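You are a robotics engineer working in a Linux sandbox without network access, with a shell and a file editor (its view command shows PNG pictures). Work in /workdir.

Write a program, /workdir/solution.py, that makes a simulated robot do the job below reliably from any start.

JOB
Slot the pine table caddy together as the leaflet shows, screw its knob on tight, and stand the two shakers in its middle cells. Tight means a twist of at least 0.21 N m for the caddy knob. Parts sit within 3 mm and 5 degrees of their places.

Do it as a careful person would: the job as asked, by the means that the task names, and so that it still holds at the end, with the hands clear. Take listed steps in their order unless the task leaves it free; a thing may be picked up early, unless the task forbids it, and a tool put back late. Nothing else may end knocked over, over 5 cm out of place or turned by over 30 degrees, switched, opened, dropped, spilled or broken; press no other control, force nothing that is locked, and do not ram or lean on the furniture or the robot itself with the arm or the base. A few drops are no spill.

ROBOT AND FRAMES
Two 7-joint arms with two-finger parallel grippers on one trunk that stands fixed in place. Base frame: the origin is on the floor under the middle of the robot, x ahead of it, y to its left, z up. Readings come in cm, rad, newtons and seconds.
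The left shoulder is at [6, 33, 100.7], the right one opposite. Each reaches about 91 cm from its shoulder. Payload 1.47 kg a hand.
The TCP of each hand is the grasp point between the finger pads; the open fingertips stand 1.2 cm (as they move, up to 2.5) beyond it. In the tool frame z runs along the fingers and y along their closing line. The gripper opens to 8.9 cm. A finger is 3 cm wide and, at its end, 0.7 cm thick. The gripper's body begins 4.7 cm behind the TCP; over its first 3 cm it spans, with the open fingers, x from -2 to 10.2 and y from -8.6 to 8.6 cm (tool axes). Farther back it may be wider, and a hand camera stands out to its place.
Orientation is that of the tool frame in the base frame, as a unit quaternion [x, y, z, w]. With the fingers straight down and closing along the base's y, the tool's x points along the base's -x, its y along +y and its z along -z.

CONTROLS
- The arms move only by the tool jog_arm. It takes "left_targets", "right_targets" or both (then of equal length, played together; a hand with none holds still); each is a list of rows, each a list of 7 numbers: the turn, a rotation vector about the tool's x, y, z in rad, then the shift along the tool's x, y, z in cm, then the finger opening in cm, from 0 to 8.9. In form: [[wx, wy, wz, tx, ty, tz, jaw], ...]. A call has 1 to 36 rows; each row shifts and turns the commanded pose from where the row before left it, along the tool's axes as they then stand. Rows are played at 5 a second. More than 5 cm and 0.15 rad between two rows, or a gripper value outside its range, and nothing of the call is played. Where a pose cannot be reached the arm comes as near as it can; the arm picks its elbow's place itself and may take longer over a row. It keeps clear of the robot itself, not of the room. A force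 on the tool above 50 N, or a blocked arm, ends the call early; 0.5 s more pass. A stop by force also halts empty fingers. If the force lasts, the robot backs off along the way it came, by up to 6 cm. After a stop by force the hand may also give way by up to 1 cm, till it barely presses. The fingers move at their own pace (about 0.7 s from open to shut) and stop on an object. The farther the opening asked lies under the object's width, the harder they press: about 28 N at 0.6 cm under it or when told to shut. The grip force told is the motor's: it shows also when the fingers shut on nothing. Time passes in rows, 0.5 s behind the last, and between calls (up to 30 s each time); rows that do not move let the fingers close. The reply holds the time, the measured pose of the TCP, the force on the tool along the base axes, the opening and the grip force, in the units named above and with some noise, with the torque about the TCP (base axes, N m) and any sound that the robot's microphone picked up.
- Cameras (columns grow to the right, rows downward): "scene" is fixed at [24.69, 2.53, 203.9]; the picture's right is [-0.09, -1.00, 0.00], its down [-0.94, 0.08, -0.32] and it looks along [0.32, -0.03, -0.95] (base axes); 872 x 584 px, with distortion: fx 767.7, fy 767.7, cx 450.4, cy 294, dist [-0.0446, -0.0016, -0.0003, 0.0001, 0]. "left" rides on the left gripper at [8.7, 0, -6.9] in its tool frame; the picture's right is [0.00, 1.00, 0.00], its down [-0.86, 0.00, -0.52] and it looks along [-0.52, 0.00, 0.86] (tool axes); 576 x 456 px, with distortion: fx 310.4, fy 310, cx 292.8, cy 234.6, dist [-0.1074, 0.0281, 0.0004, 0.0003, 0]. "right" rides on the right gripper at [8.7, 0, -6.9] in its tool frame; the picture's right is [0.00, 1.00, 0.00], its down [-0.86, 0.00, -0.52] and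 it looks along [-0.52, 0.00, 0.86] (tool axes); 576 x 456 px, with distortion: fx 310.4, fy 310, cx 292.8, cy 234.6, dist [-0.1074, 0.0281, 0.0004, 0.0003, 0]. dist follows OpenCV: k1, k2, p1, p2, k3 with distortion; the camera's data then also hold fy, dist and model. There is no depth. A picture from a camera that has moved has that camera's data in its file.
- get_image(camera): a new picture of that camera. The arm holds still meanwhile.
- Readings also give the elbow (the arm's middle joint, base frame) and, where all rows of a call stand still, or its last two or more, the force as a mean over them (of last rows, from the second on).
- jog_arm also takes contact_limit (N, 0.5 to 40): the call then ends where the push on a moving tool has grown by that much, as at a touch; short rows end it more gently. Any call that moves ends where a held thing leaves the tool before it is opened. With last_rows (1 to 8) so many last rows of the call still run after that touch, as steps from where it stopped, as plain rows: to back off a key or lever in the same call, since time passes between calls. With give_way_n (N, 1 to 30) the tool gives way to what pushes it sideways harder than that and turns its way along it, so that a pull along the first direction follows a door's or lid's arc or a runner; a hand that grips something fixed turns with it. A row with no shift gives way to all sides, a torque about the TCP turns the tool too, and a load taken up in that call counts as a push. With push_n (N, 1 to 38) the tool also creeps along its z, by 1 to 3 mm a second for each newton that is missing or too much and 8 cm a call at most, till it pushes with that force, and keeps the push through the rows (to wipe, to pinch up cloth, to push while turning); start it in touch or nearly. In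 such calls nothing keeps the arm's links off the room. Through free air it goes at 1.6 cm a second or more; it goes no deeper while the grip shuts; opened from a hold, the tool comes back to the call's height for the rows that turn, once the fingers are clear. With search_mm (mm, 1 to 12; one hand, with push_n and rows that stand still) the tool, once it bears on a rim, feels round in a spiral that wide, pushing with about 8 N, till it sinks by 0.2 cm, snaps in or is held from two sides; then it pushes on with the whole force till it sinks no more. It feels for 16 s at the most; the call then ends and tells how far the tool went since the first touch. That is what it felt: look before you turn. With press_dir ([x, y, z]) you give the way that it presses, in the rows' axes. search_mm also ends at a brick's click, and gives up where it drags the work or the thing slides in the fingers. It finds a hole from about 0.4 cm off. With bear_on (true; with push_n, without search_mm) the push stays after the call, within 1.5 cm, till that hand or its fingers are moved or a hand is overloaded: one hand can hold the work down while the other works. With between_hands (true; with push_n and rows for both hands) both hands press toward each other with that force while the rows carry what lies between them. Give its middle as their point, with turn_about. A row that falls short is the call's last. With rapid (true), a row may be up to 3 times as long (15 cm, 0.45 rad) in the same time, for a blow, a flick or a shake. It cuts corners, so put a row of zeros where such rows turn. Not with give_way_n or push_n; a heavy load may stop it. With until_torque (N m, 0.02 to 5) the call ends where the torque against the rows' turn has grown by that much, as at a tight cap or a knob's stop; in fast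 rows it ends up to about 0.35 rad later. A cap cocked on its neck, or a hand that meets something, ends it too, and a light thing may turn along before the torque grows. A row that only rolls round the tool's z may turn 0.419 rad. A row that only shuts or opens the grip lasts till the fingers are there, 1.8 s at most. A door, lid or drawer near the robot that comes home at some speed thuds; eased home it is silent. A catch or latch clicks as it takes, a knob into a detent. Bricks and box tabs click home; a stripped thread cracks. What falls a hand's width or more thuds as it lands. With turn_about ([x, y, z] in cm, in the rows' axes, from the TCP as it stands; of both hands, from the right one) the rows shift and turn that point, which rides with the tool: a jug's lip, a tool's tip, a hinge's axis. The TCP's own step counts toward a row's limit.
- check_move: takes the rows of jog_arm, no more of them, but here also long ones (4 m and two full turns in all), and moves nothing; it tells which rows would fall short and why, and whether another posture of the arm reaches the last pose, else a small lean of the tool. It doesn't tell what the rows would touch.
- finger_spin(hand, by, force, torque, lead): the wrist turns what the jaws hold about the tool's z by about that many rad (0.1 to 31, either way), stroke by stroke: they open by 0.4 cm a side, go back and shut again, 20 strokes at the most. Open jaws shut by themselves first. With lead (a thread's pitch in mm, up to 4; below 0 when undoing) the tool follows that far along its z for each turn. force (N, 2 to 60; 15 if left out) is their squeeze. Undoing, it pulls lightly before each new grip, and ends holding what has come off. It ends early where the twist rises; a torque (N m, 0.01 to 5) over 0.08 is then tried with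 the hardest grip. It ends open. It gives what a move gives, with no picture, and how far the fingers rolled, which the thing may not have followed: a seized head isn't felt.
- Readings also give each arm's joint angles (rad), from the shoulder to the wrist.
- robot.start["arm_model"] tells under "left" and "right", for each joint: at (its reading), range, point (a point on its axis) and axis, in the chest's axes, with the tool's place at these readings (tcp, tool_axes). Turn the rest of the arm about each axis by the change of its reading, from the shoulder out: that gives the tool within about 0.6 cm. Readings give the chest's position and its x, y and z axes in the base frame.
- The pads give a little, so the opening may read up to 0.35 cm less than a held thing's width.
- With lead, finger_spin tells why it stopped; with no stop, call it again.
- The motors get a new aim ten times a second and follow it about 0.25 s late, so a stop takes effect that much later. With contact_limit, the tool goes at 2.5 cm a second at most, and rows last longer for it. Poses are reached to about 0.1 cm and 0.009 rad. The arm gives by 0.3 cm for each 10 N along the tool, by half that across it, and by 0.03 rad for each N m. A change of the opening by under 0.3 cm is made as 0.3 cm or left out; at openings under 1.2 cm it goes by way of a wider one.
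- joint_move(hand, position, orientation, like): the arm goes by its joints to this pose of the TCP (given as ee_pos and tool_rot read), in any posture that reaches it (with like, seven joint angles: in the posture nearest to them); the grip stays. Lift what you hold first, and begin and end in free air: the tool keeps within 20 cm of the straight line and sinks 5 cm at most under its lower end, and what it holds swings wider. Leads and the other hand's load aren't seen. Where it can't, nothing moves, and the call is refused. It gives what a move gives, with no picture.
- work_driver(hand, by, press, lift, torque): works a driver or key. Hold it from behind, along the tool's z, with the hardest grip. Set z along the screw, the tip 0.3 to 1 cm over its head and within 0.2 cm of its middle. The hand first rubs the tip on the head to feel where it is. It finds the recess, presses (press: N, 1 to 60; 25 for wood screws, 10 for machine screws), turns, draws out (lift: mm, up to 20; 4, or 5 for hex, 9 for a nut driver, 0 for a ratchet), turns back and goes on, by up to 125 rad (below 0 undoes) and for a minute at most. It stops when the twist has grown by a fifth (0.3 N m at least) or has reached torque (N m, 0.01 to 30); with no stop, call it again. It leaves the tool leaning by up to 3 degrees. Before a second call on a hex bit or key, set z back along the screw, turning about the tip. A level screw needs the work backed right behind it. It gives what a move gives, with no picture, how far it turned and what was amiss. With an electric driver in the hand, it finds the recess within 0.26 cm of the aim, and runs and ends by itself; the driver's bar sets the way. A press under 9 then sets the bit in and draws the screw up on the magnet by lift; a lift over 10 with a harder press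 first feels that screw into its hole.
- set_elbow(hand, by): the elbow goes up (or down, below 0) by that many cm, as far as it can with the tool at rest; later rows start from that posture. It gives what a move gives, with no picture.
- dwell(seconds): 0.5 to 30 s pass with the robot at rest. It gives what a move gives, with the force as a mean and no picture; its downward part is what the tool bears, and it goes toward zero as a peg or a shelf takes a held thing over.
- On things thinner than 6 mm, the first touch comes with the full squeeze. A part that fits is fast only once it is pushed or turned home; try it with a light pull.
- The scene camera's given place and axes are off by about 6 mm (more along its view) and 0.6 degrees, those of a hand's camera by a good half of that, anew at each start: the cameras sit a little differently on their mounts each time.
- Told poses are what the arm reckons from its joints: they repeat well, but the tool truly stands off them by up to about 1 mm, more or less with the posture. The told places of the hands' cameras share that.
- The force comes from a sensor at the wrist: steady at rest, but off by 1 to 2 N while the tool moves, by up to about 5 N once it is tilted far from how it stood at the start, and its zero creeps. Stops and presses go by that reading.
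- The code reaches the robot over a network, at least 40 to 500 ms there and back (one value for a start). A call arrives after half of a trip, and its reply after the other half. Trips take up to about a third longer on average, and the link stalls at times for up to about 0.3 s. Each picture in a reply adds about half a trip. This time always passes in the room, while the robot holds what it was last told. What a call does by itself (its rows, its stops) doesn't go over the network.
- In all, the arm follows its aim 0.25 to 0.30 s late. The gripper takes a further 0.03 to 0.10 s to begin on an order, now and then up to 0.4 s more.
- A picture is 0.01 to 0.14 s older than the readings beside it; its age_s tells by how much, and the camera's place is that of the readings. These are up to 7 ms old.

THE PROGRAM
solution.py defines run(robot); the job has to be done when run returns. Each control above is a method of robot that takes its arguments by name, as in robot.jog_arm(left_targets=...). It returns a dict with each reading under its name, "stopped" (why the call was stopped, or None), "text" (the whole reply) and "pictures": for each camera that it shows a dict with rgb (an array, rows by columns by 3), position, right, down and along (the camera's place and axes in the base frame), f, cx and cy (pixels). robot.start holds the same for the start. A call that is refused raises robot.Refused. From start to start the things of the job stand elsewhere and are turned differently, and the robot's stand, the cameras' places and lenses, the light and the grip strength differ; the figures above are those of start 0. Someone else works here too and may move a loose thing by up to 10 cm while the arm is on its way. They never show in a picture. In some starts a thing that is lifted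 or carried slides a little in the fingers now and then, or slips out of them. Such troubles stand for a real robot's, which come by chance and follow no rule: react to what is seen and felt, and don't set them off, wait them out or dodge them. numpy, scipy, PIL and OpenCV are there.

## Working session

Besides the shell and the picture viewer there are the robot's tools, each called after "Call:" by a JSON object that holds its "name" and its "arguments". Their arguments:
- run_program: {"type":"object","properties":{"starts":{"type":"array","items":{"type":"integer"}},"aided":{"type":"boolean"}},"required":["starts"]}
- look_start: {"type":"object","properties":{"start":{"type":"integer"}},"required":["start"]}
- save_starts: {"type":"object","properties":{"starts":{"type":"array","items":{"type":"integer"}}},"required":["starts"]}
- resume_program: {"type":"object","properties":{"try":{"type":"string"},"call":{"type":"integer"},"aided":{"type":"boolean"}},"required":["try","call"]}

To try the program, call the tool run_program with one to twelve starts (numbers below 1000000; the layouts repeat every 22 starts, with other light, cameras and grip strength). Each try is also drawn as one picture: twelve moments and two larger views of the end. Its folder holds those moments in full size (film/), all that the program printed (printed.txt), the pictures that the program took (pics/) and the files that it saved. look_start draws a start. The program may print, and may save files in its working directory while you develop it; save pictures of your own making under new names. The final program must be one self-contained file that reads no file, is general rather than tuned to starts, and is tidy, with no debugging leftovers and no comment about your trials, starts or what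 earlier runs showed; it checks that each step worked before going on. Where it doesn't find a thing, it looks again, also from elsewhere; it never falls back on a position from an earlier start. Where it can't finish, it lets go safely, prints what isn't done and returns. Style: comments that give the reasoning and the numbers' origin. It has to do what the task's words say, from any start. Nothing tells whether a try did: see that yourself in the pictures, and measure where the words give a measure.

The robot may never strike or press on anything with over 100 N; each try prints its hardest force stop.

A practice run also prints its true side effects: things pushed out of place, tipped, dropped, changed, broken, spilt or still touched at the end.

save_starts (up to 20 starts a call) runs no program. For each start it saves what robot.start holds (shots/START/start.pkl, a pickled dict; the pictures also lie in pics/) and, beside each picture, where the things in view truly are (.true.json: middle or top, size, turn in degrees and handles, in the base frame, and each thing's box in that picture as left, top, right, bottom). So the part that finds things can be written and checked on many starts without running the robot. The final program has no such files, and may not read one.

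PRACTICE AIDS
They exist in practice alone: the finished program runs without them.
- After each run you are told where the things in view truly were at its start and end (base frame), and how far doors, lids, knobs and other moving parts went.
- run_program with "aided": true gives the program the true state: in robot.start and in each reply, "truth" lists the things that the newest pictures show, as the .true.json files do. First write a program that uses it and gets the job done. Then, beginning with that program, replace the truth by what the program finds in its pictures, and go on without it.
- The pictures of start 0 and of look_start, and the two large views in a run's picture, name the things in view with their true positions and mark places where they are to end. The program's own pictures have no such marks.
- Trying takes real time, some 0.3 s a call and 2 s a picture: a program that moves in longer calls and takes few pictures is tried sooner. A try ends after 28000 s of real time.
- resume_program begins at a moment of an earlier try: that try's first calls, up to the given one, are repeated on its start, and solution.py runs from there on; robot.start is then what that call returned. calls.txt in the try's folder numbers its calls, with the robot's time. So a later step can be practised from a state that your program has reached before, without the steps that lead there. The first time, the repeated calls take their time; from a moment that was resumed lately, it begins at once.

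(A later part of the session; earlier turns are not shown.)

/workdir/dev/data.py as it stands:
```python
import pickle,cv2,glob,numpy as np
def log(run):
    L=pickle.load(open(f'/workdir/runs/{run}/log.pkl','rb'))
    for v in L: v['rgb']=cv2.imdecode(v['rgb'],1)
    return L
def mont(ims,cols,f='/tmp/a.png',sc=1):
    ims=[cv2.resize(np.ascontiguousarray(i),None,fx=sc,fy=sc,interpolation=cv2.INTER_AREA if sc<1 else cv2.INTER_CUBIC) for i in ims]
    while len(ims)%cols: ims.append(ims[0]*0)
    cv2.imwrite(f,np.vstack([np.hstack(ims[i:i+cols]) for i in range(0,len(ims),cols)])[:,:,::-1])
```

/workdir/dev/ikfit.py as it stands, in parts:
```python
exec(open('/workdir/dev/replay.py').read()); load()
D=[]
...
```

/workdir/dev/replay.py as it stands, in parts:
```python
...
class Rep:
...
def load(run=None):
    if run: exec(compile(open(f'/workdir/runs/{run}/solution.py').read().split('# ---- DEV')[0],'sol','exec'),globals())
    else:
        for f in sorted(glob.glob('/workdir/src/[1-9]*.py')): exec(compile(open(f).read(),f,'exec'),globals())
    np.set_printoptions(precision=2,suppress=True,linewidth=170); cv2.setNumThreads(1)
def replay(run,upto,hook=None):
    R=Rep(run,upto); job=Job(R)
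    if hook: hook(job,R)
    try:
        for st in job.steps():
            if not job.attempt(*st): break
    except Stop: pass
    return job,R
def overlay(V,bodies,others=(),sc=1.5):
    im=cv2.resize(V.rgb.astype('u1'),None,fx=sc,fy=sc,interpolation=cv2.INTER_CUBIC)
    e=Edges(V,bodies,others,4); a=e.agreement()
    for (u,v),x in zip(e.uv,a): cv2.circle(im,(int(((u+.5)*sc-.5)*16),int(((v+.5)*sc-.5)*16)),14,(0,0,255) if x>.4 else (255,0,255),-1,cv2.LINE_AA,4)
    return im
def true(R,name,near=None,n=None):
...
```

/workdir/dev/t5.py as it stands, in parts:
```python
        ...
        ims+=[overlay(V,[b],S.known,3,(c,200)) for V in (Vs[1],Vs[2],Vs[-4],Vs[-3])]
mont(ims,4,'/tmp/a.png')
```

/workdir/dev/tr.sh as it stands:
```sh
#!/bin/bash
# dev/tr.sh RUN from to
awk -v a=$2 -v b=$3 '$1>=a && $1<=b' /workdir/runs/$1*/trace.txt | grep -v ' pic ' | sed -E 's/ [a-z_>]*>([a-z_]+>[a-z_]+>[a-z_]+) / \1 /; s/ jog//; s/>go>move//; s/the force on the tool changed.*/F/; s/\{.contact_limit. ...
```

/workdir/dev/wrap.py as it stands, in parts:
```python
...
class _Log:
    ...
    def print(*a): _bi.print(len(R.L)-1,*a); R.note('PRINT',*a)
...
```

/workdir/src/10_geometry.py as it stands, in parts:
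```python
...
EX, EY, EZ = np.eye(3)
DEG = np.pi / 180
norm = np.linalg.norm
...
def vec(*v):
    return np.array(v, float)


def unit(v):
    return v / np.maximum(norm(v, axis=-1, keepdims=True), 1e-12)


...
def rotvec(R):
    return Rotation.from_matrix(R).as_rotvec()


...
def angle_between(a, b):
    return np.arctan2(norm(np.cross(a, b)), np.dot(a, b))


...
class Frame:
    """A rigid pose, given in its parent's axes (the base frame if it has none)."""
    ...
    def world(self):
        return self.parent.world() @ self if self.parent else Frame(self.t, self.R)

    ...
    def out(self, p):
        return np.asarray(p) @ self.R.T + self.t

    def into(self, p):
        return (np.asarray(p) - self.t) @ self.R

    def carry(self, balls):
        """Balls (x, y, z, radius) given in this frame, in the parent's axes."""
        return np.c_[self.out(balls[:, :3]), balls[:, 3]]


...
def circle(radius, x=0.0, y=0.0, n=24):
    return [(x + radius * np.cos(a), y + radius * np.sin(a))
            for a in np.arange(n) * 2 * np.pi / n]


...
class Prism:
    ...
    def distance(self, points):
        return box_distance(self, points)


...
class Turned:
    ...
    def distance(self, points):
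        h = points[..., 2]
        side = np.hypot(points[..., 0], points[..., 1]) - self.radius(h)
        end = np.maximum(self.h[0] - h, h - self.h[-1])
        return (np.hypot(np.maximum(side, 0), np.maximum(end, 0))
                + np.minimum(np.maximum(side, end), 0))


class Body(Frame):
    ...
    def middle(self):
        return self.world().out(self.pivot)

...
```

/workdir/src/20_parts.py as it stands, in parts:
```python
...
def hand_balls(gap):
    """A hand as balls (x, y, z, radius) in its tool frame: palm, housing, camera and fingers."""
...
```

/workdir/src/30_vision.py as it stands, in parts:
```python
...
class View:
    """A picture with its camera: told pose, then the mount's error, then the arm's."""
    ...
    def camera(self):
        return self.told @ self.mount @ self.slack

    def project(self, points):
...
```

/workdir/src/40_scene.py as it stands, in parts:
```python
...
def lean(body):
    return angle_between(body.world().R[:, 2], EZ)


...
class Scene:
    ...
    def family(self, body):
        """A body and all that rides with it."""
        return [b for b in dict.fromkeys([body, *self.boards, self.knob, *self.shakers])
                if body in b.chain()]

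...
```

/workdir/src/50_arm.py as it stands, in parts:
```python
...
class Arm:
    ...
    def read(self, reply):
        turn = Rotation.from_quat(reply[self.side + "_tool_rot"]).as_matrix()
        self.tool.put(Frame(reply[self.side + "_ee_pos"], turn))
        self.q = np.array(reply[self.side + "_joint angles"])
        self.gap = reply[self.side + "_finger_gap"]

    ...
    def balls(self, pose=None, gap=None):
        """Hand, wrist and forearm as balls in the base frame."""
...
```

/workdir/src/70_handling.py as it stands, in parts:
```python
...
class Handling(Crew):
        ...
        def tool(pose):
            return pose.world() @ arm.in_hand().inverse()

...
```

```bash
cd /workdir; dev/tr.sh 017_start34 205 300 | cut -c1-130; grep -h "==" runs/017_start40/trace.txt
```

```text
205 t427 r travel  p 57.5 -25.6 82.4 g 8.8 F 0.5 0.4 -0.4 q -0.3 0.5 0.3 1.7 0.2 1.1 0.9 
207 t429 r close_on  p 57.5 -25.8 82.4 g 5.2 F 0.8 0.7 0.0 q -0.3 0.5 0.3 1.7 0.2 1.1 0.9 
208 t432 r take>close_on>move c6 p 57.5 -26.0 78.0 g 5.2 F 0.6 0.5 -0.2 q -0.3 0.6 0.3 1.7 0.2 1.0 0.8 
209 t434 r take>close_on>set_jaw  p 57.5 -26.0 78.0 g 3.0 F 0.6 0.3 -0.2 q -0.3 0.6 0.3 1.7 0.2 1.0 0.8 
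210 t436 r close_on  p 57.5 -25.9 80.6 g 3.0 F 0.5 0.4 -1.1 q -0.3 0.5 0.3 1.7 0.2 1.0 0.9 
211 t444 r travel  p 61.7 3.1 92.9 g 3.0 F 0.6 1.2 -1.1 q -0.5 0.9 1.1 1.7 -0.1 0.5 -1.0 
212 t446 r travel  p 62.3 6.8 92.9 g 3.0 F 1.1 0.9 -1.3 q -0.3 1.2 1.2 1.3 -0.1 0.9 -1.3 
213 t447 l travel>swing_over>move  p 49.8 49.0 104.0 g 8.8 F -0.6 -0.1 -0.1 q 0.1 -0.2 -0.4 2.1 -0.1 0.9 0.1 
214 t450 joi l travel>swing_over>swing_to  p 47.0 6.5 104.0 g 8.8 F -0.8 -0.3 0.3 q 0.7 -0.2 0.0 2.3 -1.0 0.7 1.5 
215 t452 l travel  p 47.0 6.6 95.1 g 8.8 F -0.6 -0.4 0.5 q 0.6 -0.1 0.0 2.4 -1.2 0.6 1.8 
218 t455 r line_up  p 62.4 6.5 91.5 g 3.0 F 1.0 1.0 -1.0 q -0.3 1.2 1.2 1.3 -0.1 0.9 -1.4 
221 t458 r line_up  p 62.4 6.5 91.5 g 3.0 F 1.0 1.1 -1.3 q -0.3 1.2 1.2 1.3 -0.1 0.9 -1.4 
222 t460 r fit_in>feel>move c5 p 62.4 6.5 91.1 g 3.0 F 0.9 0.9 0.2 q -0.3 1.2 1.2 1.3 -0.1 0.9 -1.4 STOP stopped in row 6 (right h
223 t462 r fit_in>feel>move c5 p 62.4 6.5 91.1 g 3.0 F 0.9 1.0 0.3 q -0.3 1.2 1.2 1.3 -0.1 0.9 -1.4 STOP stopped in row 4 (right h
224 t463 r fit_in  p 62.4 6.5 92.0 g 3.0 F 0.9 0.9 -1.2 q -0.3 1.2 1.2 1.3 -0.1 0.9 -1.4 
227 t466 r line_up  p 62.4 6.5 91.5 g 3.0 F 1.0 1.0 -1.1 q -0.3 1.2 1.2 1.3 -0.1 0.9 -1.4 
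230 t470 r fit_in>feel>move c5 p 62.4 6.5 91.1 g 3.0 F 0.9 1.1 -0.3 q -0.3 1.2 1.2 1.3 -0.1 0.9 -1.4 STOP stopped in row 6 (right 
231 t471 r fit_in>feel>move c5 p 62.4 6.5 91.1 g 3.0 F 1.0 1.3 0.2 q -0.3 1.2 1.2 1.3 -0.1 0.9 -1.4 STOP stopped in row 4 (right h
232 t472 r fit_in  p 62.4 6.5 91.9 g 3.0 F 1.0 0.9 -1.5 q -0.3 1.2 1.2 1.3 -0.1 0.9 -1.4 
235 t476 r line_up  p 62.4 6.6 91.5 g 3.0 F 0.8 0.9 -1.1 q -0.3 1.2 1.2 1.3 -0.1 0.9 -1.4 
236 t477 r line_up  p 62.4 6.5 91.5 g 3.0 F 1.0 1.3 -1.4 q -0.3 1.2 1.2 1.3 -0.1 0.9 -1.4 
237 t479 r fit_in>feel>move c5 p 62.4 6.5 91.1 g 3.0 F 1.0 1.2 -0.1 q -0.3 1.2 1.2 1.3 -0.1 0.9 -1.4 STOP stopped in row 6 (right 
238 t480 r fit_in>feel>move c5 p 62.4 6.5 91.2 g 3.0 F 0.9 1.1 0.0 q -0.3 1.2 1.2 1.3 -0.1 0.9 -1.4 STOP stopped in row 4 (right h
239 t482 r fit_in  p 62.4 6.5 91.9 g 3.0 F 1.0 0.9 -1.0 q -0.3 1.2 1.2 1.3 -0.1 0.9 -1.4 
239 t482 PRINT put the knob on the post: the knob stops 1.1 cm above its place
240 t490 r travel  p 57.4 -25.9 93.4 g 3.0 F 0.4 0.7 -1.3 q -0.4 0.4 0.4 1.6 0.3 1.3 0.9 
241 t491 r travel  p 57.4 -25.9 93.4 g 3.0 F 0.5 0.7 -1.3 q -0.3 0.4 0.4 1.6 0.3 1.3 0.9 
242 t492 r travel  p 57.5 -26.1 89.9 g 3.0 F 0.6 0.5 -1.2 q -0.3 0.4 0.4 1.7 0.2 1.2 0.9 
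243 t495 l travel  p 56.3 28.2 107.1 g 8.8 F -0.5 -0.5 0.5 q 0.7 -0.3 -0.6 2.2 -0.4 0.6 0.4 
245 t499 l travel  p 56.3 -12.7 107.2 g 8.8 F -0.3 -0.1 0.3 q 1.0 0.4 -0.2 1.3 -0.3 1.0 0.9 
247 t503 joi l travel>swing_over>swing_to  p 49.9 49.0 100.7 g 8.8 F 0.0 -0.4 0.0 q -0.3 -0.2 -0.0 2.2 -0.0 0.8 0.0 
248 t504 l travel  p 50.0 48.9 100.7 g 8.8 F -0.3 -0.6 0.0 q -0.3 -0.2 -0.0 2.2 -0.0 0.8 0.0 
249 t512 r travel  p 62.2 5.6 93.1 g 3.0 F 1.1 0.9 -1.3 q -0.4 1.1 1.2 1.4 -0.1 0.8 -1.3 
250 t513 r travel  p 62.3 6.5 93.0 g 3.0 F 0.9 1.0 -1.3 q -0.3 1.2 1.2 1.3 -0.1 0.9 -1.3 
251 t515 l travel>swing_over>move  p 49.9 48.9 103.9 g 8.8 F 0.0 0.3 0.1 q -0.3 -0.2 -0.0 2.1 -0.0 0.9 0.0 
252 t518 joi l travel>swing_over>swing_to  p 46.8 6.5 103.9 g 8.8 F -0.3 -0.5 1.0 q 0.7 -0.3 0.0 2.3 -1.0 0.7 1.5 
253 t520 l travel  p 47.0 6.5 95.0 g 8.8 F -0.4 -0.1 0.3 q 0.6 -0.1 0.0 2.4 -1.2 0.6 1.8 
256 t523 r line_up  p 62.4 6.5 91.5 g 3.0 F 1.0 0.9 -1.3 q -0.3 1.2 1.2 1.3 -0.1 0.9 -1.4 
259 t527 r fit_in>feel>move c5 p 62.4 6.5 91.2 g 3.0 F 1.0 1.2 0.0 q -0.3 1.2 1.2 1.3 -0.1 0.9 -1.4 STOP stopped in row 6 (right h
260 t528 r fit_in>feel>move c5 p 62.4 6.5 91.2 g 3.0 F 1.0 1.7 0.0 q -0.3 1.2 1.2 1.3 -0.1 0.9 -1.4 STOP stopped in row 4 (right h
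261 t529 r fit_in  p 62.4 6.5 92.0 g 3.0 F 1.0 1.0 -0.9 q -0.3 1.2 1.2 1.3 -0.1 0.9 -1.3 
264 t532 r line_up  p 62.4 6.6 91.6 g 3.0 F 0.9 1.0 -1.2 q -0.3 1.2 1.2 1.3 -0.1 0.9 -1.4 
265 t534 r line_up  p 62.4 6.6 91.6 g 3.0 F 0.9 1.3 -1.2 q -0.3 1.2 1.2 1.3 -0.1 0.9 -1.4 
266 t536 r fit_in>feel>move c5 p 62.4 6.6 91.2 g 3.0 F 0.9 1.0 0.0 q -0.3 1.2 1.2 1.3 -0.1 0.9 -1.4 STOP stopped in row 6 (right h
267 t537 r fit_in>feel>move c5 p 62.4 6.5 91.1 g 3.0 F 0.7 0.8 0.3 q -0.3 1.2 1.2 1.3 -0.1 0.9 -1.4 STOP stopped in row 4 (right h
268 t539 r fit_in  p 62.4 6.5 92.1 g 3.0 F 1.1 0.9 -1.4 q -0.3 1.2 1.2 1.3 -0.1 0.9 -1.4 
271 t542 r line_up  p 62.4 6.5 91.5 g 3.0 F 0.8 1.1 -1.2 q -0.3 1.2 1.2 1.3 -0.1 0.9 -1.4 
274 t545 r fit_in>feel>move c5 p 62.4 6.5 91.2 g 3.0 F 1.2 0.8 0.1 q -0.3 1.2 1.2 1.3 -0.1 0.9 -1.4 STOP stopped in row 6 (right h
275 t547 r fit_in>feel>move c5 p 62.4 6.5 91.2 g 3.0 F 1.2 1.4 0.1 q -0.3 1.2 1.2 1.3 -0.1 0.9 -1.4 STOP stopped in row 4 (right h
276 t548 r fit_in  p 62.4 6.5 92.1 g 3.0 F 1.2 0.9 -1.3 q -0.3 1.2 1.2 1.3 -0.1 0.9 -1.4 
276 t548 PRINT put the knob on the post: the knob stops 1.0 cm above its place
277 t556 r travel  p 57.5 -26.0 93.5 g 3.0 F 0.7 0.6 -1.1 q -0.3 0.4 0.3 1.6 0.2 1.3 0.9 
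278 t557 r travel  p 57.6 -25.9 93.5 g 3.0 F 0.8 0.8 -1.0 q -0.3 0.4 0.3 1.6 0.2 1.3 0.9 
279 t559 r travel  p 57.6 -26.0 90.0 g 3.0 F 0.4 0.7 -0.8 q -0.3 0.4 0.3 1.7 0.2 1.2 0.9 
280 t562 l travel  p 56.3 28.2 107.2 g 8.8 F -0.1 -0.4 0.1 q 0.7 -0.3 -0.5 2.2 -0.4 0.7 0.4 
282 t565 l travel  p 56.3 -12.6 107.2 g 8.8 F -0.5 0.0 0.3 q 1.0 0.4 -0.2 1.3 -0.3 1.0 0.9 
284 t569 joi l travel>swing_over>swing_to  p 49.9 48.9 100.7 g 8.8 F -0.2 0.0 0.1 q -0.3 -0.2 -0.0 2.2 -0.0 0.8 0.0 
285 t570 l travel  p 49.9 49.0 100.6 g 8.8 F -0.1 0.0 -0.1 q -0.3 -0.2 -0.0 2.2 -0.0 0.8 0.0 
286 t579 r travel  p 62.1 5.7 93.1 g 3.0 F 1.0 1.0 -1.2 q -0.4 1.1 1.2 1.4 -0.1 0.8 -1.3 
287 t580 r travel  p 62.2 6.5 93.2 g 3.0 F 0.7 1.0 -1.0 q -0.3 1.1 1.2 1.3 -0.1 0.9 -1.4 
288 t582 l travel>swing_over>move  p 50.0 49.0 104.1 g 8.8 F 0.4 0.3 -0.5 q -0.3 -0.2 -0.0 2.1 -0.0 0.9 -0.0 
289 t585 joi l travel>swing_over>swing_to  p 46.9 6.4 104.1 g 8.8 F -0.1 -0.6 0.5 q 0.7 -0.3 0.0 2.3 -1.0 0.7 1.5 
290 t587 l travel  p 47.0 6.4 95.1 g 8.8 F -0.1 -0.4 0.4 q 0.6 -0.1 0.0 2.4 -1.2 0.6 1.8 
293 t590 r line_up  p 62.4 6.6 91.6 g 3.0 F 1.0 0.9 -1.1 q -0.3 1.1 1.2 1.3 -0.1 0.9 -1.4 
296 t593 r line_up  p 62.4 6.7 91.6 g 3.0 F 1.1 1.0 -1.1 q -0.3 1.1 1.2 1.3 -0.1 0.9 -1.4 
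297 t594 r line_up  p 62.3 6.6 91.6 g 3.0 F 1.0 0.8 -1.2 q -0.3 1.1 1.2 1.3 -0.1 0.9 -1.4 
298 t597 r fit_in>feel>move c5 p 62.3 6.7 90.3 g 3.0 F 0.7 1.0 0.1 q -0.3 1.1 1.1 1.3 -0.1 0.9 -1.4 STOP stopped in row 10 (right 
299 t600 r fit_in>release>move  p 62.3 6.7 96.6 g 5.4 F 0.9 1.0 -0.5 q -0.3 1.1 1.2 1.3 -0.1 0.9 -1.3 
300 t601 r fit_in>release>set_jaw  p 62.3 6.7 96.6 g 8.8 F 0.9 0.9 -0.5 q -0.3 1.1 1.2 1.3 -0.1 0.9 -1.3 
22 t51 == find the parts True
37 t96 == lay the caddy floor ready True
58 t131 == slot in side rail 1 True
80 t173 == slot in side rail 2 True
102 t216 == slot in cross board 1 True
122 t251 == slot in cross board 2 True
143 t285 == slot in cross board 3 True
164 t318 == slot in cross board 4 True
188 t365 == slot in the middle rail True
217 t427 == put the knob on the post True
289 t566 == screw the knob tight True
321 t627 == stand shaker 1 in its cell True
349 t675 == stand shaker 2 in its cell True
```

```bash
cd /workdir; cat > /tmp/r34.py <<'E'
exec(open('/workdir/dev/replay.py').read())
run='017_start34'; load(run)
ims=[]
def hook(job,R):
    adj=job.scene.adjust
    def adjust(views,bodies,free,*a,**k):
        adj(views,bodies,free,*a,**k)
        S=job.scene
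        if R.n>215 and len(views)==2 and len(free)==3:
            t=true(R,'knob'); f=true(R,'floor')
            k=S.floor.into(S.knob.world().t); 
            print(R.n,'knob foot rel floor(world axes)',S.knob.world().t-S.floor.t,'mid',S.knob.middle()-S.floor.t,'true mid',np.array(t['centre'])-np.r_[f['centre'][:2],74.7],'tilt',t['tilt'],'%.1f'%(lean(S.knob)/DEG),'slack',views[1].slack.t,rotvec(views[1].slack.R)/DEG,'floor',S.floor.t,f['centre'],S.scores[S.knob])
            if R.n in (220,295):
                for V in views:
                    im=overlay(V,[*S.family(S.floor),S.knob],S.known,3); u,v=(V.project(S.floor.out(10.3*EZ))*3).astype(int); ims.append(np.pad(im,((400,400),(400,400),(0,0)))[v+50:v+750,u+50:u+750])
    job.scene.adjust=adjust
job,R=replay(run,298,hook)
cv2.imwrite('/tmp/a.png',np.vstack([np.hstack(ims[:2]),np.hstack(ims[2:4])])[...,::-1])
E
python /tmp/r34.py
```

```text
Traceback (most recent call last):
  File "/tmp/r34.py", line 17, in <module>
    job,R=replay(run,298,hook)
          ~~~~~~^^^^^^^^^^^^^^
  File "<string>", line 31, in replay
  File "<string>", line 10, in __init__
IndexError: list index out of range
```

View /tmp/a.png

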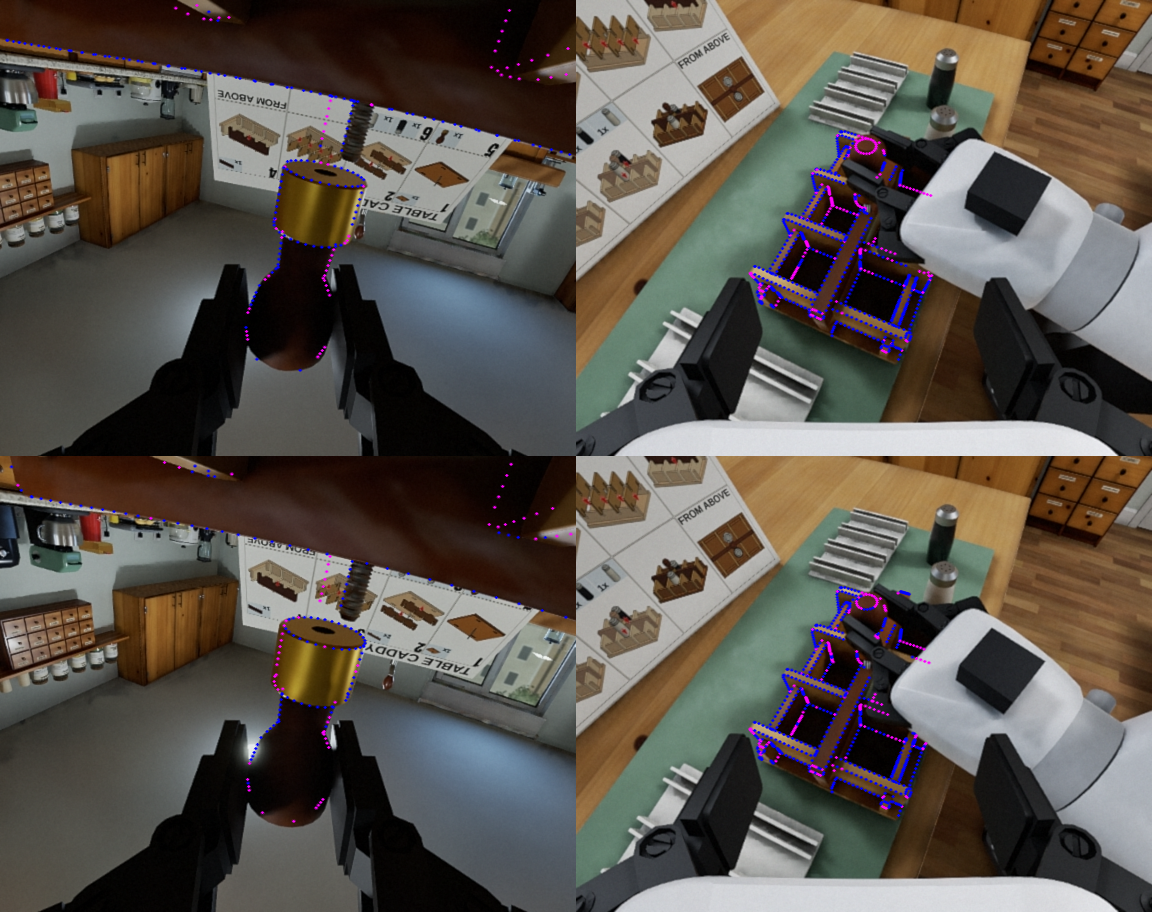

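```bash
cd /workdir; ls -la runs/017_start34 runs/017_start36 runs/016_start12 | head -50; ls runs/017_start34/pics | wc -l; ls runs/017_start34/pics | head -8; ls runs/017*/log.pkl; df -h /workdir | tail -1; cat runs/017_start34/printed.txt; head -5 runs/017_start34/calls.txt
```

```text
runs/016_start12:
total 30160
drwxr-xr-x  4 agent agent     4096 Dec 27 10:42 .
drwxr-xr-x 42 agent agent     4096 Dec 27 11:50 ..
-rw-r--r--  1 agent agent     4364 Jan  1  1970 calls.txt
drwxr-xr-x  2 agent agent     4096 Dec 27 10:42 film
-rw-r--r--  1 agent agent  1538993 Jan  1  1970 film.png
-rw-r--r--  1 agent agent 29171966 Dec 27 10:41 log.pkl
drwxr-xr-x  2 agent agent     4096 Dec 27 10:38 pics
-rw-r--r--  1 agent agent      613 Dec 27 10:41 printed.txt
-rw-r--r--  1 agent agent   104878 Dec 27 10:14 solution.py
-rw-r--r--  1 agent agent    29603 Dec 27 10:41 trace.txt

runs/017_start34:
total 47784
drwxr-xr-x  4 agent agent     4096 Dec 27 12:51 .
drwxr-xr-x 42 agent agent     4096 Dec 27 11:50 ..
-rw-r--r--  1 agent agent     8896 Jan  1  1970 calls.txt
drwxr-xr-x  2 agent agent     4096 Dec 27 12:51 film
-rw-r--r--  1 agent agent  1759846 Jan  1  1970 film.png
-rw-r--r--  1 agent agent 46944945 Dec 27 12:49 log.pkl
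drwxr-xr-x  2 agent agent    12288 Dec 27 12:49 pics
-rw-r--r--  1 agent agent      180 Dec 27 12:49 printed.txt
-rw-r--r--  1 agent agent   111942 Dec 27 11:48 solution.py
-rw-r--r--  1 agent agent    59077 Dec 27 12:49 trace.txt

runs/017_start36:
total 29096
drwxr-xr-x  4 agent agent     4096 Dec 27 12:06 .
drwxr-xr-x 42 agent agent     4096 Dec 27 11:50 ..
-rw-r--r--  1 agent agent     3191 Jan  1  1970 calls.txt
drwxr-xr-x  2 agent agent     4096 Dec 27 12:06 film
-rw-r--r--  1 agent agent  1785273 Jan  1  1970 film.png
-rw-r--r--  1 agent agent 27840676 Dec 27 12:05 log.pkl
drwxr-xr-x  2 agent agent     4096 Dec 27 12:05 pics
-rw-r--r--  1 agent agent      584 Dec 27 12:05 printed.txt
-rw-r--r--  1 agent agent   111942 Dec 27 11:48 solution.py
-rw-r--r--  1 agent agent    18095 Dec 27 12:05 trace.txt
252
000_left.json
000_left.png
000_right.json
000_right.png
000_scene.json
000_scene.png
004_left.json
004_left.png
runs/017_start23/log.pkl
runs/017_start25/log.pkl
runs/017_start27/log.pkl
runs/017_start29/log.pkl
runs/017_start32/log.pkl
runs/017_start34/log.pkl
runs/017_start36/log.pkl
runs/017_start39/log.pkl
runs/017_start40/log.pkl
runs/017_start43/log.pkl
/dev/vda        252G  3.2G   78G   4% /
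239 put the knob on the post: the knob stops 1.1 cm above its place
276 put the knob on the post: the knob stops 1.0 cm above its place
438 The caddy is done.
time 867.8 calls 439
1 3.5 s joint_move
2 7.8 s joint_move
3 8.1 s get_image
4 8.6 s get_image
5 18.8 s jog_arm
```

```bash
cd /workdir; sed -i "s/run='017_start34'; load(run)/RUN='017_start34'; load(RUN)/; s/replay(run,298/replay(RUN,298/" /tmp/r34.py; python /tmp/r34.py
```

```text
217 knob foot rel floor(world axes) [-0.11  0.14 11.96] mid [-0.11  0.22 15.56] true mid [ 0.   0.3 15.4] tilt 1 1.2 slack [ 0.16  0.02 -0.12] [-0.03 -0.24 -0.12] floor [61.91  8.18 74.73] [61.9, 8.2, 79.7] (np.float64(0.5567983814452726), 117)
220 knob foot rel floor(world axes) [-0.02  0.07 10.58] mid [-0.02  0.04 14.18] true mid [ 0.1  0.1 14. ] tilt 0 0.5 slack [ 0.16 -0.05 -0.13] [-0.13 -0.25 -0.11] floor [61.92  8.18 74.75] [61.9, 8.2, 79.7] (np.float64(0.5409647891360065), 128)
226 knob foot rel floor(world axes) [ 0.03 -0.06 11.1 ] mid [ 0.02 -0.02 14.7 ] true mid [ 0.1  0.  14.6] tilt 1 0.7 slack [ 0.16  0.   -0.12] [-0.11 -0.25 -0.11] floor [61.88  8.19 74.72] [61.9, 8.2, 79.7] (np.float64(0.5409789453626808), 129)
229 knob foot rel floor(world axes) [-0.02  0.03 10.58] mid [-0.01  0.01 14.18] true mid [ 0.1  0.  14. ] tilt 0 0.4 slack [ 0.17 -0.04 -0.14] [-0.15 -0.25 -0.11] floor [61.9   8.18 74.76] [61.9, 8.2, 79.7] (np.float64(0.5636903185391873), 129)
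234 knob foot rel floor(world axes) [-0.03 -0.01 11.06] mid [-0.01 -0.02 14.66] true mid [ 0.1  0.  14.5] tilt 0 0.4 slack [ 0.16 -0.03 -0.14] [-0.11 -0.25 -0.09] floor [61.92  8.19 74.74] [61.9, 8.2, 79.7] (np.float64(0.5461479470605266), 128)
put the knob on the post: the knob stops 1.1 cm above its place
255 knob foot rel floor(world axes) [-0.17  0.04 12.11] mid [-0.13 -0.05 15.71] true mid [ 0.   0.  15.6] tilt 1 1.5 slack [ 0.09  0.   -0.07] [-0.05 -0.27 -0.12] floor [61.92  8.22 74.71] [61.9, 8.2, 79.7] (np.float64(0.5650905427295396), 126)
258 knob foot rel floor(world axes) [ 0.03 -0.04 10.59] mid [ 0.02 -0.04 14.19] true mid [ 0.1  0.  14. ] tilt 0 0.2 slack [ 0.12 -0.03 -0.07] [-0.09 -0.28 -0.11] floor [61.94  8.19 74.75] [61.9, 8.2, 79.7] (np.float64(0.5642809980594476), 117)
263 knob foot rel floor(world axes) [ 0.06 -0.06 11.  ] mid [ 0.04 -0.05 14.6 ] true mid [ 0.1  0.  14.5] tilt 1 0.2 slack [ 0.13 -0.03 -0.07] [-0.09 -0.23 -0.12] floor [61.93  8.16 74.74] [61.9, 8.2, 79.7] (np.float64(0.5455454499409853), 118)
270 knob foot rel floor(world axes) [-0.01 -0.01 11.12] mid [-0.01 -0.01 14.72] true mid [ 0.1  0.  14.6] tilt 1 0.1 slack [ 0.1  -0.02 -0.1 ] [-0.08 -0.21 -0.1 ] floor [61.93  8.19 74.76] [61.9, 8.2, 79.7] (np.float64(0.5865967423758165), 119)
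273 knob foot rel floor(world axes) [ 0.03 -0.04 10.6 ] mid [ 0.02 -0.03 14.2 ] true mid [ 0.1  0.  14.1] tilt 1 0.2 slack [ 0.09  0.   -0.09] [-0.06 -0.23 -0.14] floor [61.92  8.19 74.75] [61.9, 8.2, 79.7] (np.float64(0.588007969494899), 119)
put the knob on the post: the knob stops 1.0 cm above its place
292 knob foot rel floor(world axes) [-0.28 -0.01 12.22] mid [-0.2  -0.11 15.81] true mid [-0.1 -0.1 15.7] tilt 2 2.0 slack [ 0.16  0.01 -0.12] [-0.08 -0.29 -0.12] floor [61.92  8.19 74.72] [61.9, 8.2, 79.7] (np.float64(0.5453031069276355), 119)
295 knob foot rel floor(world axes) [ 0.08 -0.04 10.57] mid [ 0.05 -0.04 14.17] true mid [ 0.1  0.  14. ] tilt 1 0.6 slack [ 0.16 -0.04 -0.1 ] [-0.1  -0.31 -0.11] floor [61.95  8.2  74.75] [61.9, 8.2, 79.7] (np.float64(0.5391002745874105), 109)
stop at 298 jog_arm
```

View /tmp/a.png

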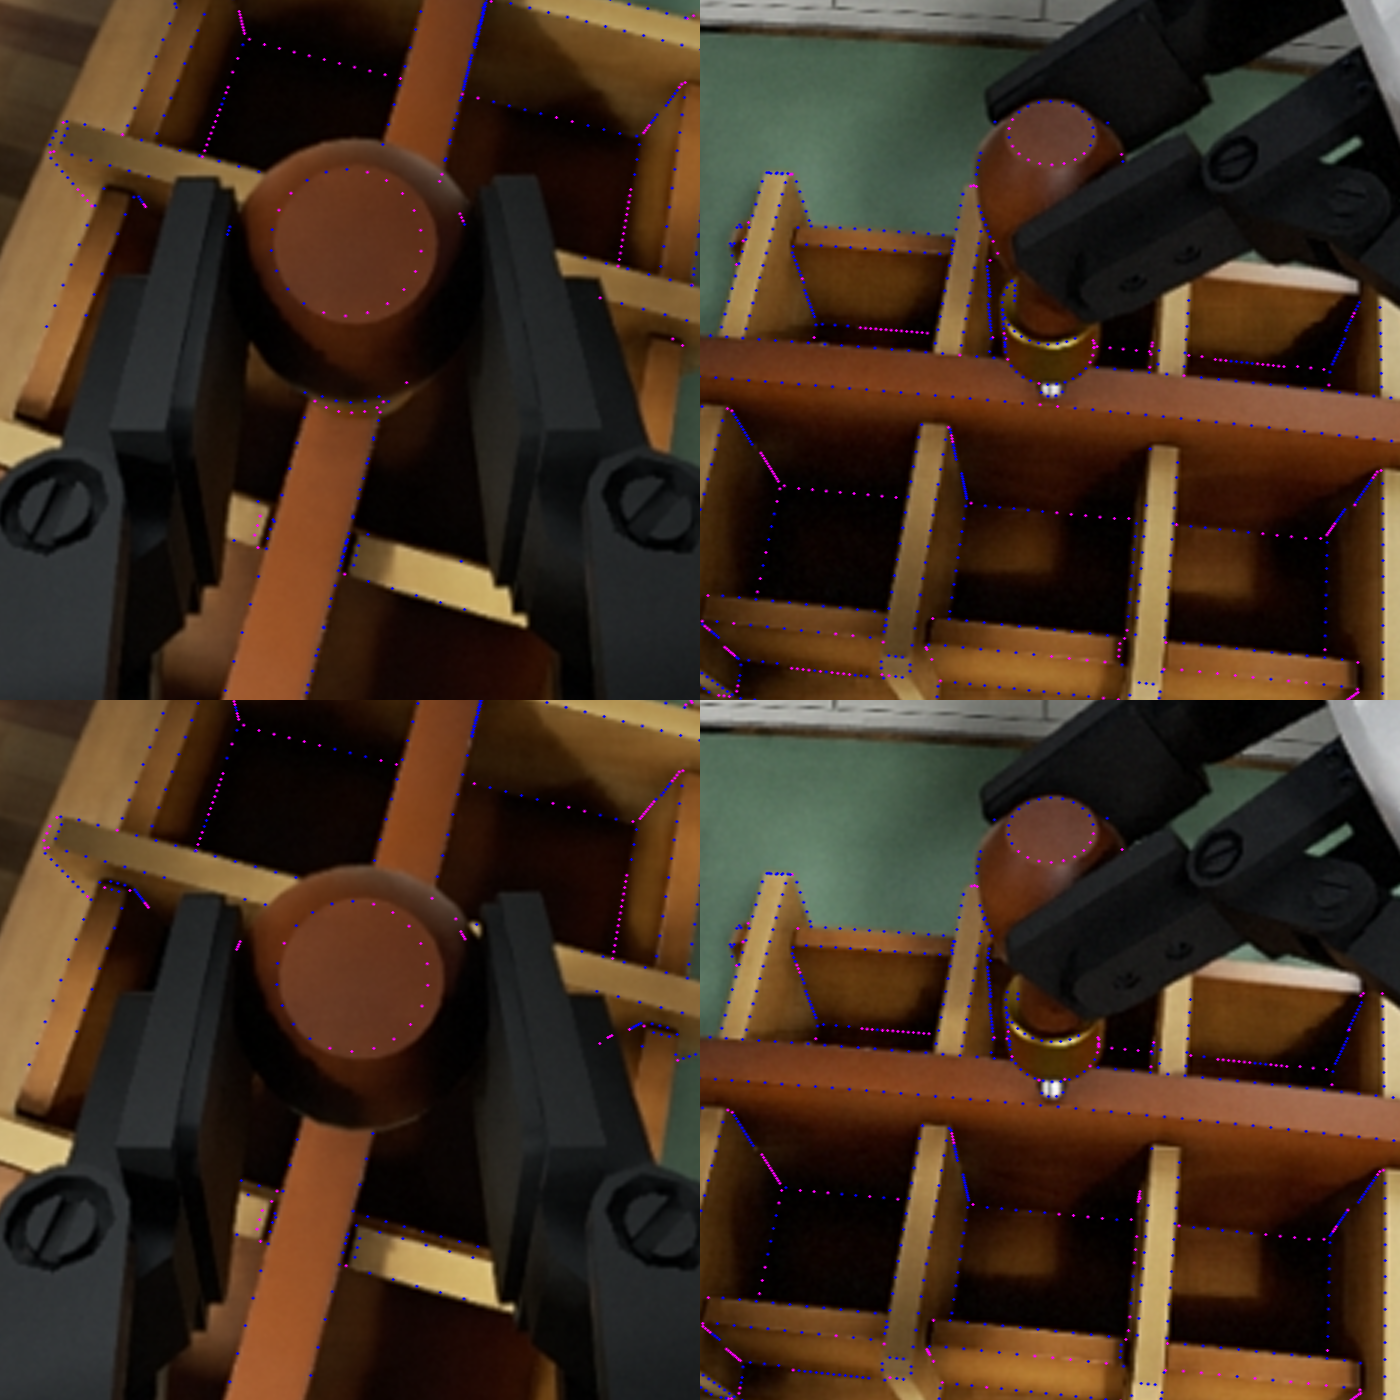

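```bash
cd /workdir; cat > /tmp/r29.py <<'E'
exec(open('/workdir/dev/replay.py').read())
RUN='017_start29'; load(RUN)
job,R=replay(RUN,198)
S=job.scene; arm=job.arms[1]; g=R.stack['close_on']['grip']
print(g.pose.t,arm.tool.t,g.opening,'tilt',angle_between(g.pose.R[:,2],-EZ)/DEG, 'x axis',g.pose.R[:,0],'y',g.pose.R[:,1])
for b in S.shakers+[S.knob]: print(b.name,b.middle(),true(R,'shaker' if b is not S.knob else 'knob',b.middle())['centre'])
for pose in (g.pose,arm.tool):
  B=arm.balls(pose,g.opening)
  for b in S.known:
    d=b.distance(B[:,:3])-B[:,3]; i=d.argmin()
    if d[i]<2: print(b.name,'%.2f'%d[i],pose.into(B[i,:3]),B[i,3])
print('cap in tool',arm.tool.into(np.array(true(R,'pepper')['centre'])+4.8*EZ), R.L[197][2]['right_wrist_force'],R.L[197][2]['right_torque'],R.L[197][2]['text'][:400])
E
python /tmp/r29.py; cat > /tmp/r27.py <<'E'
exec(open('/workdir/dev/replay.py').read())
RUN='017_start27'; load(RUN)
ims=[]
def hook(job,R):
    of=job.offset
    def offset(body,seat,views):
        r=of(body,seat,views); print(R.n,body.name,np.array(r),body.t,job.scene.scores[body])
        if body is job.scene.knob:
            for V in views:
                S=job.scene; im=overlay(V,S.family(S.floor),S.known,2); u,v=(V.project(S.floor.out(12.3*EZ))*2).astype(int); ims.append(np.pad(im,((400,400),(400,400),(0,0)))[v+150:v+650,u+150:u+650])
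        return r
    job.offset=offset
job,R=replay(RUN,243,hook)
cv2.imwrite('/tmp/a.png',np.hstack(ims[:2])[...,::-1])
E
python /tmp/r27.py; dev/tr.sh 017_start27 242 262
```

```text
stop at 198 jog_arm
[ 63.27 -23.61  77.9 ] [ 63.35 -23.65  79.31] 5.300000000000001 tilt 0.6203927704550576 x axis [0.33 0.95 0.01] y [ 0.95 -0.33  0.  ]
shaker [ 62.37 -18.94  79.88] [62.4, -18.9, 79.5]
shaker [59.21 -6.88 79.54] [59.2, -5.8, 79.5]
knob [ 62.39 -24.82  76.38] [62.3, -25.0, 76.1]
cutting board 0.86 [-1.17 -3.03  1.85] 0.38
shaker 0.65 [ 1.17 -3.03  1.85] 0.38
knob 1.13 [ 0.38 -3.07  1.15] 0.422
shaker 0.65 [ 1.17 -3.03  1.85] 0.38
knob 1.14 [ 1.17 -3.03  1.85] 0.38
cap in tool [ 4.24 -2.37 -4.97] [0.3, -0.3, -0.4] [0.03, 0.06, 0.02] time: 440.9
left_ee_pos: [49.98, 48.99, 100.66]
left_tool_rot: [0.976, 0.172, 0.13, -0.019]
left_wrist_force: [-0.6, -0.3, 0.1]
left_torque: [0.06, -0.06, 0.02]
left_finger_gap: 8.88
left_gripper_force: 0.1
left_joint angles: [-0.042, -0.227, -0.29, 2.238, -0.082, 0.86, 0.059]
left_elbow: [4.31, 34.4, 130.41]
right_ee_pos: [63.35, -23.65, 79.31]
right_tool_rot: [0.814, 0.581, 0.009, 0.002]
right_w
90 side rail [0.07 0.02 0.02] [ 0.01 -6.93  0.39] (np.float64(0.7039036181039389), 421)
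111 side rail [0.04 0.02 0.01] [0.   6.76 0.39] (np.float64(0.6875084062695297), 402)
135 cross board [0.07 0.01 0.  ] [10.18 -0.06  1.41] (np.float64(0.7817060750283109), 218)
157 cross board [0.06 0.01 0.  ] [3.38 0.01 1.38] (np.float64(0.7512327038716383), 227)
177 cross board [0.02 0.07 0.01] [-3.37  0.03  1.41] (np.float64(0.7948142472266945), 235)
198 cross board [0.04 0.1  0.01] [-10.18   0.01   1.41] (np.float64(0.7194134201998498), 215)
217 middle rail [0.06 0.09 0.01] [-0.06 -0.07  1.43] (np.float64(0.6266144317212945), 253)
241 knob [0.28 0.5  0.02] [ 0.23 -0.03  9.7 ] (np.float64(0.5722178390233446), 149)
put the knob on the post: the knob sits 0.5 cm off its place
stop at 243 get_image
242 t557 l travel  p 56.0 32.0 107.3 g 8.8 F -1.1 -0.1 0.9 q 0.0 -0.3 -0.0 2.2 -0.0 0.6 0.0 
244 t560 r travel>swing_over>move  p 61.6 9.3 101.5 g 8.8 F -0.3 -0.7 -0.5 q -0.0 0.9 0.8 1.1 0.3 1.1 -1.3 
245 t562 joi r travel>swing_over>swing_to  p 56.7 4.2 97.9 g 8.8 F 0.1 -0.4 0.3 q 0.2 0.4 0.4 1.5 -0.0 0.9 -0.2 
246 t564 joi r travel>swing_over>swing_to  p 55.0 -9.0 107.3 g 8.8 F 0.5 -0.1 0.7 q 0.5 -0.1 0.0 2.0 -0.3 0.7 0.7 
247 t566 r travel  p 55.1 -8.8 107.2 g 8.8 F 0.2 -0.1 1.0 q 0.5 -0.1 0.0 2.0 -0.3 0.7 0.7 
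249 t571 r travel  p 49.8 -49.0 100.8 g 8.8 F 0.1 0.2 0.7 q 0.2 -0.2 -0.5 2.2 -0.1 0.8 0.1 
250 t574 l travel  p 61.1 11.2 96.8 g 8.8 F -0.2 0.1 0.3 q 0.2 0.4 0.1 1.4 -0.0 1.2 0.1 
252 t578 l travel  p 56.1 32.0 107.3 g 8.8 F -0.5 0.2 1.0 q 0.0 -0.3 -0.0 2.2 -0.0 0.6 0.0 
254 t582 r travel  p 55.2 -9.0 107.4 g 8.8 F 0.2 -0.2 0.9 q 0.4 -0.1 0.0 2.0 -0.3 0.7 0.7 
256 t587 r travel  p 50.1 -49.0 100.6 g 8.8 F 0.4 -0.2 0.8 q 0.2 -0.2 -0.5 2.2 -0.1 0.8 0.1 
257 t590 l travel  p 61.2 11.2 96.8 g 8.8 F 0.0 -0.1 0.6 q 0.2 0.4 0.1 1.4 -0.0 1.2 0.1 
259 t594 l travel  p 55.9 32.0 107.3 g 8.8 F -1.0 0.1 1.1 q 0.0 -0.3 -0.0 2.2 -0.0 0.6 0.0 
261 t598 r travel  p 55.0 -8.9 107.2 g 8.8 F 0.3 -0.3 0.9 q 0.4 -0.1 0.0 2.0 -0.3 0.7 0.7 
```

View /tmp/a.png

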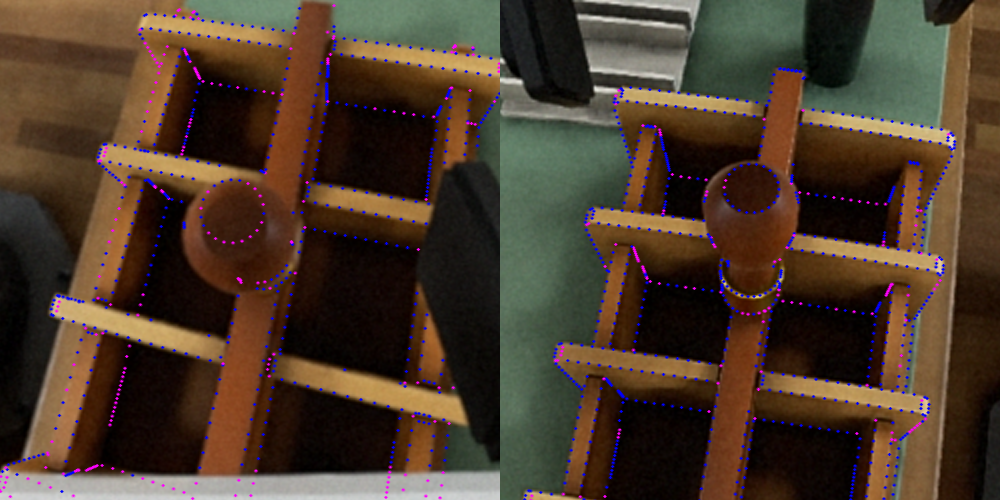

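```bash
cd /workdir; cat > /tmp/r29.py <<'E'
exec(open('/workdir/dev/replay.py').read())
RUN='017_start29'; load()
R=Rep(RUN,999)
print(R.L[197][2]['stopped'])
for n,(c,k,r) in enumerate(R.L):
    if c=='jog_arm' and k.get('contact_limit')==6 and n>190:
        T=Frame(r['right_ee_pos'],Rotation.from_quat(r['right_tool_rot']).as_matrix()); p=true(R,'pepper',n=n+5); kn=true(R,'knob',n=n)
        print(n,T.t,r['right_finger_gap'],'cap',T.into(np.array(p['centre'])+4.8*EZ),'up',T.R[2],'knob',T.into(kn['centre']),p['centre'])
E
python /tmp/r29.py | head -24; python -c "import mujoco" ; pip list 2>/dev/null | head -30
```

```text
stopped in row 9 (right hand): the force on the tool changed by as much as was asked; the commanded pose now lies on the row's line, as far along as the tool got
197 [ 63.35 -23.65  79.31] 5.31 cap [ 4.24 -2.37 -4.97] up [ 0.01  0.01 -1.  ] knob [-1.66 -0.6   3.18] [62.4, -18.9, 79.5]
203 [ 63.25 -23.7   79.4 ] 5.28 cap [ 4.25 -2.33 -4.91] up [-0.01 -0.01 -1.  ] knob [-1.52 -0.44  3.31] [62.5, -18.9, 79.5]
209 [ 63.25 -23.73  79.37] 5.28 cap [ 4.28 -2.33 -4.95] up [-0. -0. -1.] knob [-1.5  -0.47  3.28] [62.5, -18.9, 79.5]
215 [ 63.3 -23.7  79.3] 5.28 cap [ 4.32 -2.24 -4.99] up [ 0. -0. -1.] knob [-1.56 -0.52  3.2 ] [62.6, -18.9, 79.5]
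221 [ 63.23 -23.69  79.38] 5.28 cap [ 4.3  -2.14 -4.95] up [-0.  0. -1.] knob [-1.53 -0.47  3.28] [62.6, -18.9, 79.5]
227 [ 63.31 -23.65  79.4 ] 5.28 cap [ 4.24 -2.22 -4.91] up [-0.  0. -1.] knob [-1.61 -0.52  3.3 ] [62.6, -18.9, 79.5]
233 [ 63.24 -23.71  79.35] 5.28 cap [ 4.33 -2.1  -4.98] up [-0.01  0.   -1.  ] knob [-1.51 -0.46  3.26] [62.7, -18.9, 79.5]
245 [ 63.56 -23.03  79.65] 5.28 cap [ 3.56 -2.19 -4.69] up [-0.01 -0.   -1.  ] knob [-2.23 -0.53  3.58] [62.7, -18.9, 79.5]
251 [ 63.12 -23.57  79.57] 5.28 cap [ 3.87 -2.79 -4.64] up [ 0.02 -0.   -1.  ] knob [-1.72  0.05  3.43] [62.7, -18.9, 79.5]
257 [ 63.48 -23.66  78.95] 5.28 cap [ 3.77 -4.2  -4.47] up [ 0.   -0.23 -0.97] knob [-1.76  0.31  2.85] [62.7, -18.9, 79.5]
263 [ 63.25 -23.71  79.4 ] 5.28 cap [ 4.24 -2.15 -4.99] up [-0.02 -0.   -1.  ] knob [-1.46 -0.45  3.33] [62.7, -18.9, 79.5]
269 [ 62.7  -23.49  80.26] 5.28 cap [ 3.88 -1.41 -4.51] up [ 0.    0.24 -0.97] knob [-1.49 -0.55  4.15] [62.7, -18.9, 79.5]
275 [ 63.17 -23.56  79.58] 5.28 cap [ 3.87 -2.8  -4.62] up [ 0.03  0.   -1.  ] knob [-1.78 -0.01  3.43] [62.7, -18.9, 79.5]
281 [ 63.53 -23.74  78.86] 5.28 cap [ 3.88 -4.24 -4.53] up [ 0.01 -0.24 -0.97] knob [-1.73  0.23  2.77] [62.8, -18.9, 79.5]
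293 [ 63.6  -23.13  79.65] 5.28 cap [ 3.76 -2.12 -4.64] up [ 0.  0. -1.] knob [-2.2  -0.63  3.54] [62.8, -18.9, 79.5]
299 [ 63.18 -23.59  79.61] 5.28 cap [ 3.9  -2.74 -4.62] up [ 0.02  0.   -1.  ] knob [-1.72 -0.03  3.48] [62.8, -18.9, 79.5]
305 [ 63.54 -23.74  78.83] 5.28 cap [ 3.83 -4.22 -4.53] up [ 0.02 -0.24 -0.97] knob [-1.75  0.22  2.73] [62.8, -19.0, 79.5]
311 [ 63.27 -23.77  79.43] 5.28 cap [ 4.27 -1.91 -4.98] up [-0.02 -0.   -1.  ] knob [-1.4  -0.51  3.37] [62.9, -19.0, 79.5]
317 [ 62.76 -23.46  80.09] 5.28 cap [ 3.9  -1.21 -4.58] up [ 0.01  0.24 -0.97] knob [-1.6  -0.52  3.96] [62.9, -19.0, 79.5]
323 [ 63.21 -23.54  79.58] 5.28 cap [ 3.85 -2.61 -4.62] up [ 0.03 -0.   -1.  ] knob [-1.81 -0.02  3.43] [62.9, -19.0, 79.5]
329 [ 63.25 -23.74  79.34] 5.28 cap [ 4.25 -1.93 -5.05] up [-0.02 -0.01 -1.  ] knob [-1.43 -0.46  3.28] [62.9, -19.0, 79.5]
341 [ 63.55 -23.11  79.68] 5.28 cap [ 3.65 -1.96 -4.64] up [-0.01 -0.   -1.  ] knob [-2.17 -0.56  3.59] [62.9, -19.0, 79.5]
347 [ 63.15 -23.66  79.56] 5.28 cap [ 3.96 -2.63 -4.66] up [ 0.02  0.   -1.  ] knob [-1.66 -0.03  3.42] [62.9, -19.0, 79.5]
```

```bash
cd /workdir; cat > /tmp/rh.py <<'E'
exec(open('/workdir/dev/replay.py').read())
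load()
C=[]
for RUN in ('017_start34','017_start40','017_start23','017_start43','017_start25','017_start32'):
    R=Rep(RUN,999); last=None
    for n,(c,k,r) in enumerate(R.L):
        if c!='get_image':
            if not isinstance(r,str): last=r
            continue
        h=k['camera']; o='left' if h=='right' else 'right'; p=r['pictures'][h]
        T=Frame(last[o+'_ee_pos'],Rotation.from_quat(last[o+'_tool_rot']).as_matrix())
        cam=Frame(p['position'],np.array([p['right'],p['down'],p['along']]).T); q=cam.into(T.out((3,0,-8)))
        if q[2]>0 and abs(q[0]/q[2])<.6 and abs(q[1]/q[2])<.5 and q[2]<35: C.append((RUN,n,h,T,last[o+'_finger_gap'],unit(T.into(cam.t)-vec(3,0,-6)),dict(p)))
print(len(C)); ims=[]
for want in ((0,1,0),(0,-1,0),(.5,.5,.7),(-1,0,0)):
    RUN,n,h,T,gap,d,p=max(C,key=lambda c:c[5]@unit(np.array(want,float))); print(RUN,n,h,d,gap)
    p['rgb']=cv2.imdecode(p['rgb'],1); V=View(p); im=cv2.resize(V.rgb.astype('u1'),None,fx=2,fy=2)
    for b in T.carry(hand_balls(round(gap,1))):
        if b[3]<1: continue
        u=V.project(b[:3])*2; cv2.circle(im,tuple(u.astype(int).tolist()),int(2*310*b[3]/norm(b[:3]-V.camera().t)),(255,0,0),1)
    for x in range(-4,13,2):
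        for z in (-4.7,-7.7): cv2.circle(im,tuple((V.project(T.out((x,0,z)))*2).astype(int).tolist()),3,(0,255,0) if x else (0,0,255),-1)
    u,v=(V.project(T.out((3,0,-7)))*2).astype(int); ims.append(np.pad(im,((400,400),(400,400),(0,0)))[v+100:v+700,u+100:u+700])
cv2.imwrite('/tmp/a.png',np.vstack([np.hstack(ims[:2]),np.hstack(ims[2:4])])[...,::-1])
E
python /tmp/rh.py
```

```text
4
017_start32 230 right [-0.32  0.79 -0.53] 3.08
017_start32 238 right [-0.32  0.78 -0.53] 3.08
017_start32 230 right [-0.32  0.79 -0.53] 3.08Traceback (most recent call last):
  File "/tmp/rh.py", line 17, in <module>
    p['rgb']=cv2.imdecode(p['rgb'],1); V=View(p); im=cv2.resize(V.rgb.astype('u1'),None,fx=2,fy=2)
             ~~~~~~~~~~~~^^^^^^^^^^^^
cv2.error: OpenCV(4.12.0) /io/opencv/modules/imgcodecs/src/loadsave.cpp:1268: error: (-215:Assertion failed) buf.checkVector(1, CV_8U) > 0 in function 'imdecode_'
```

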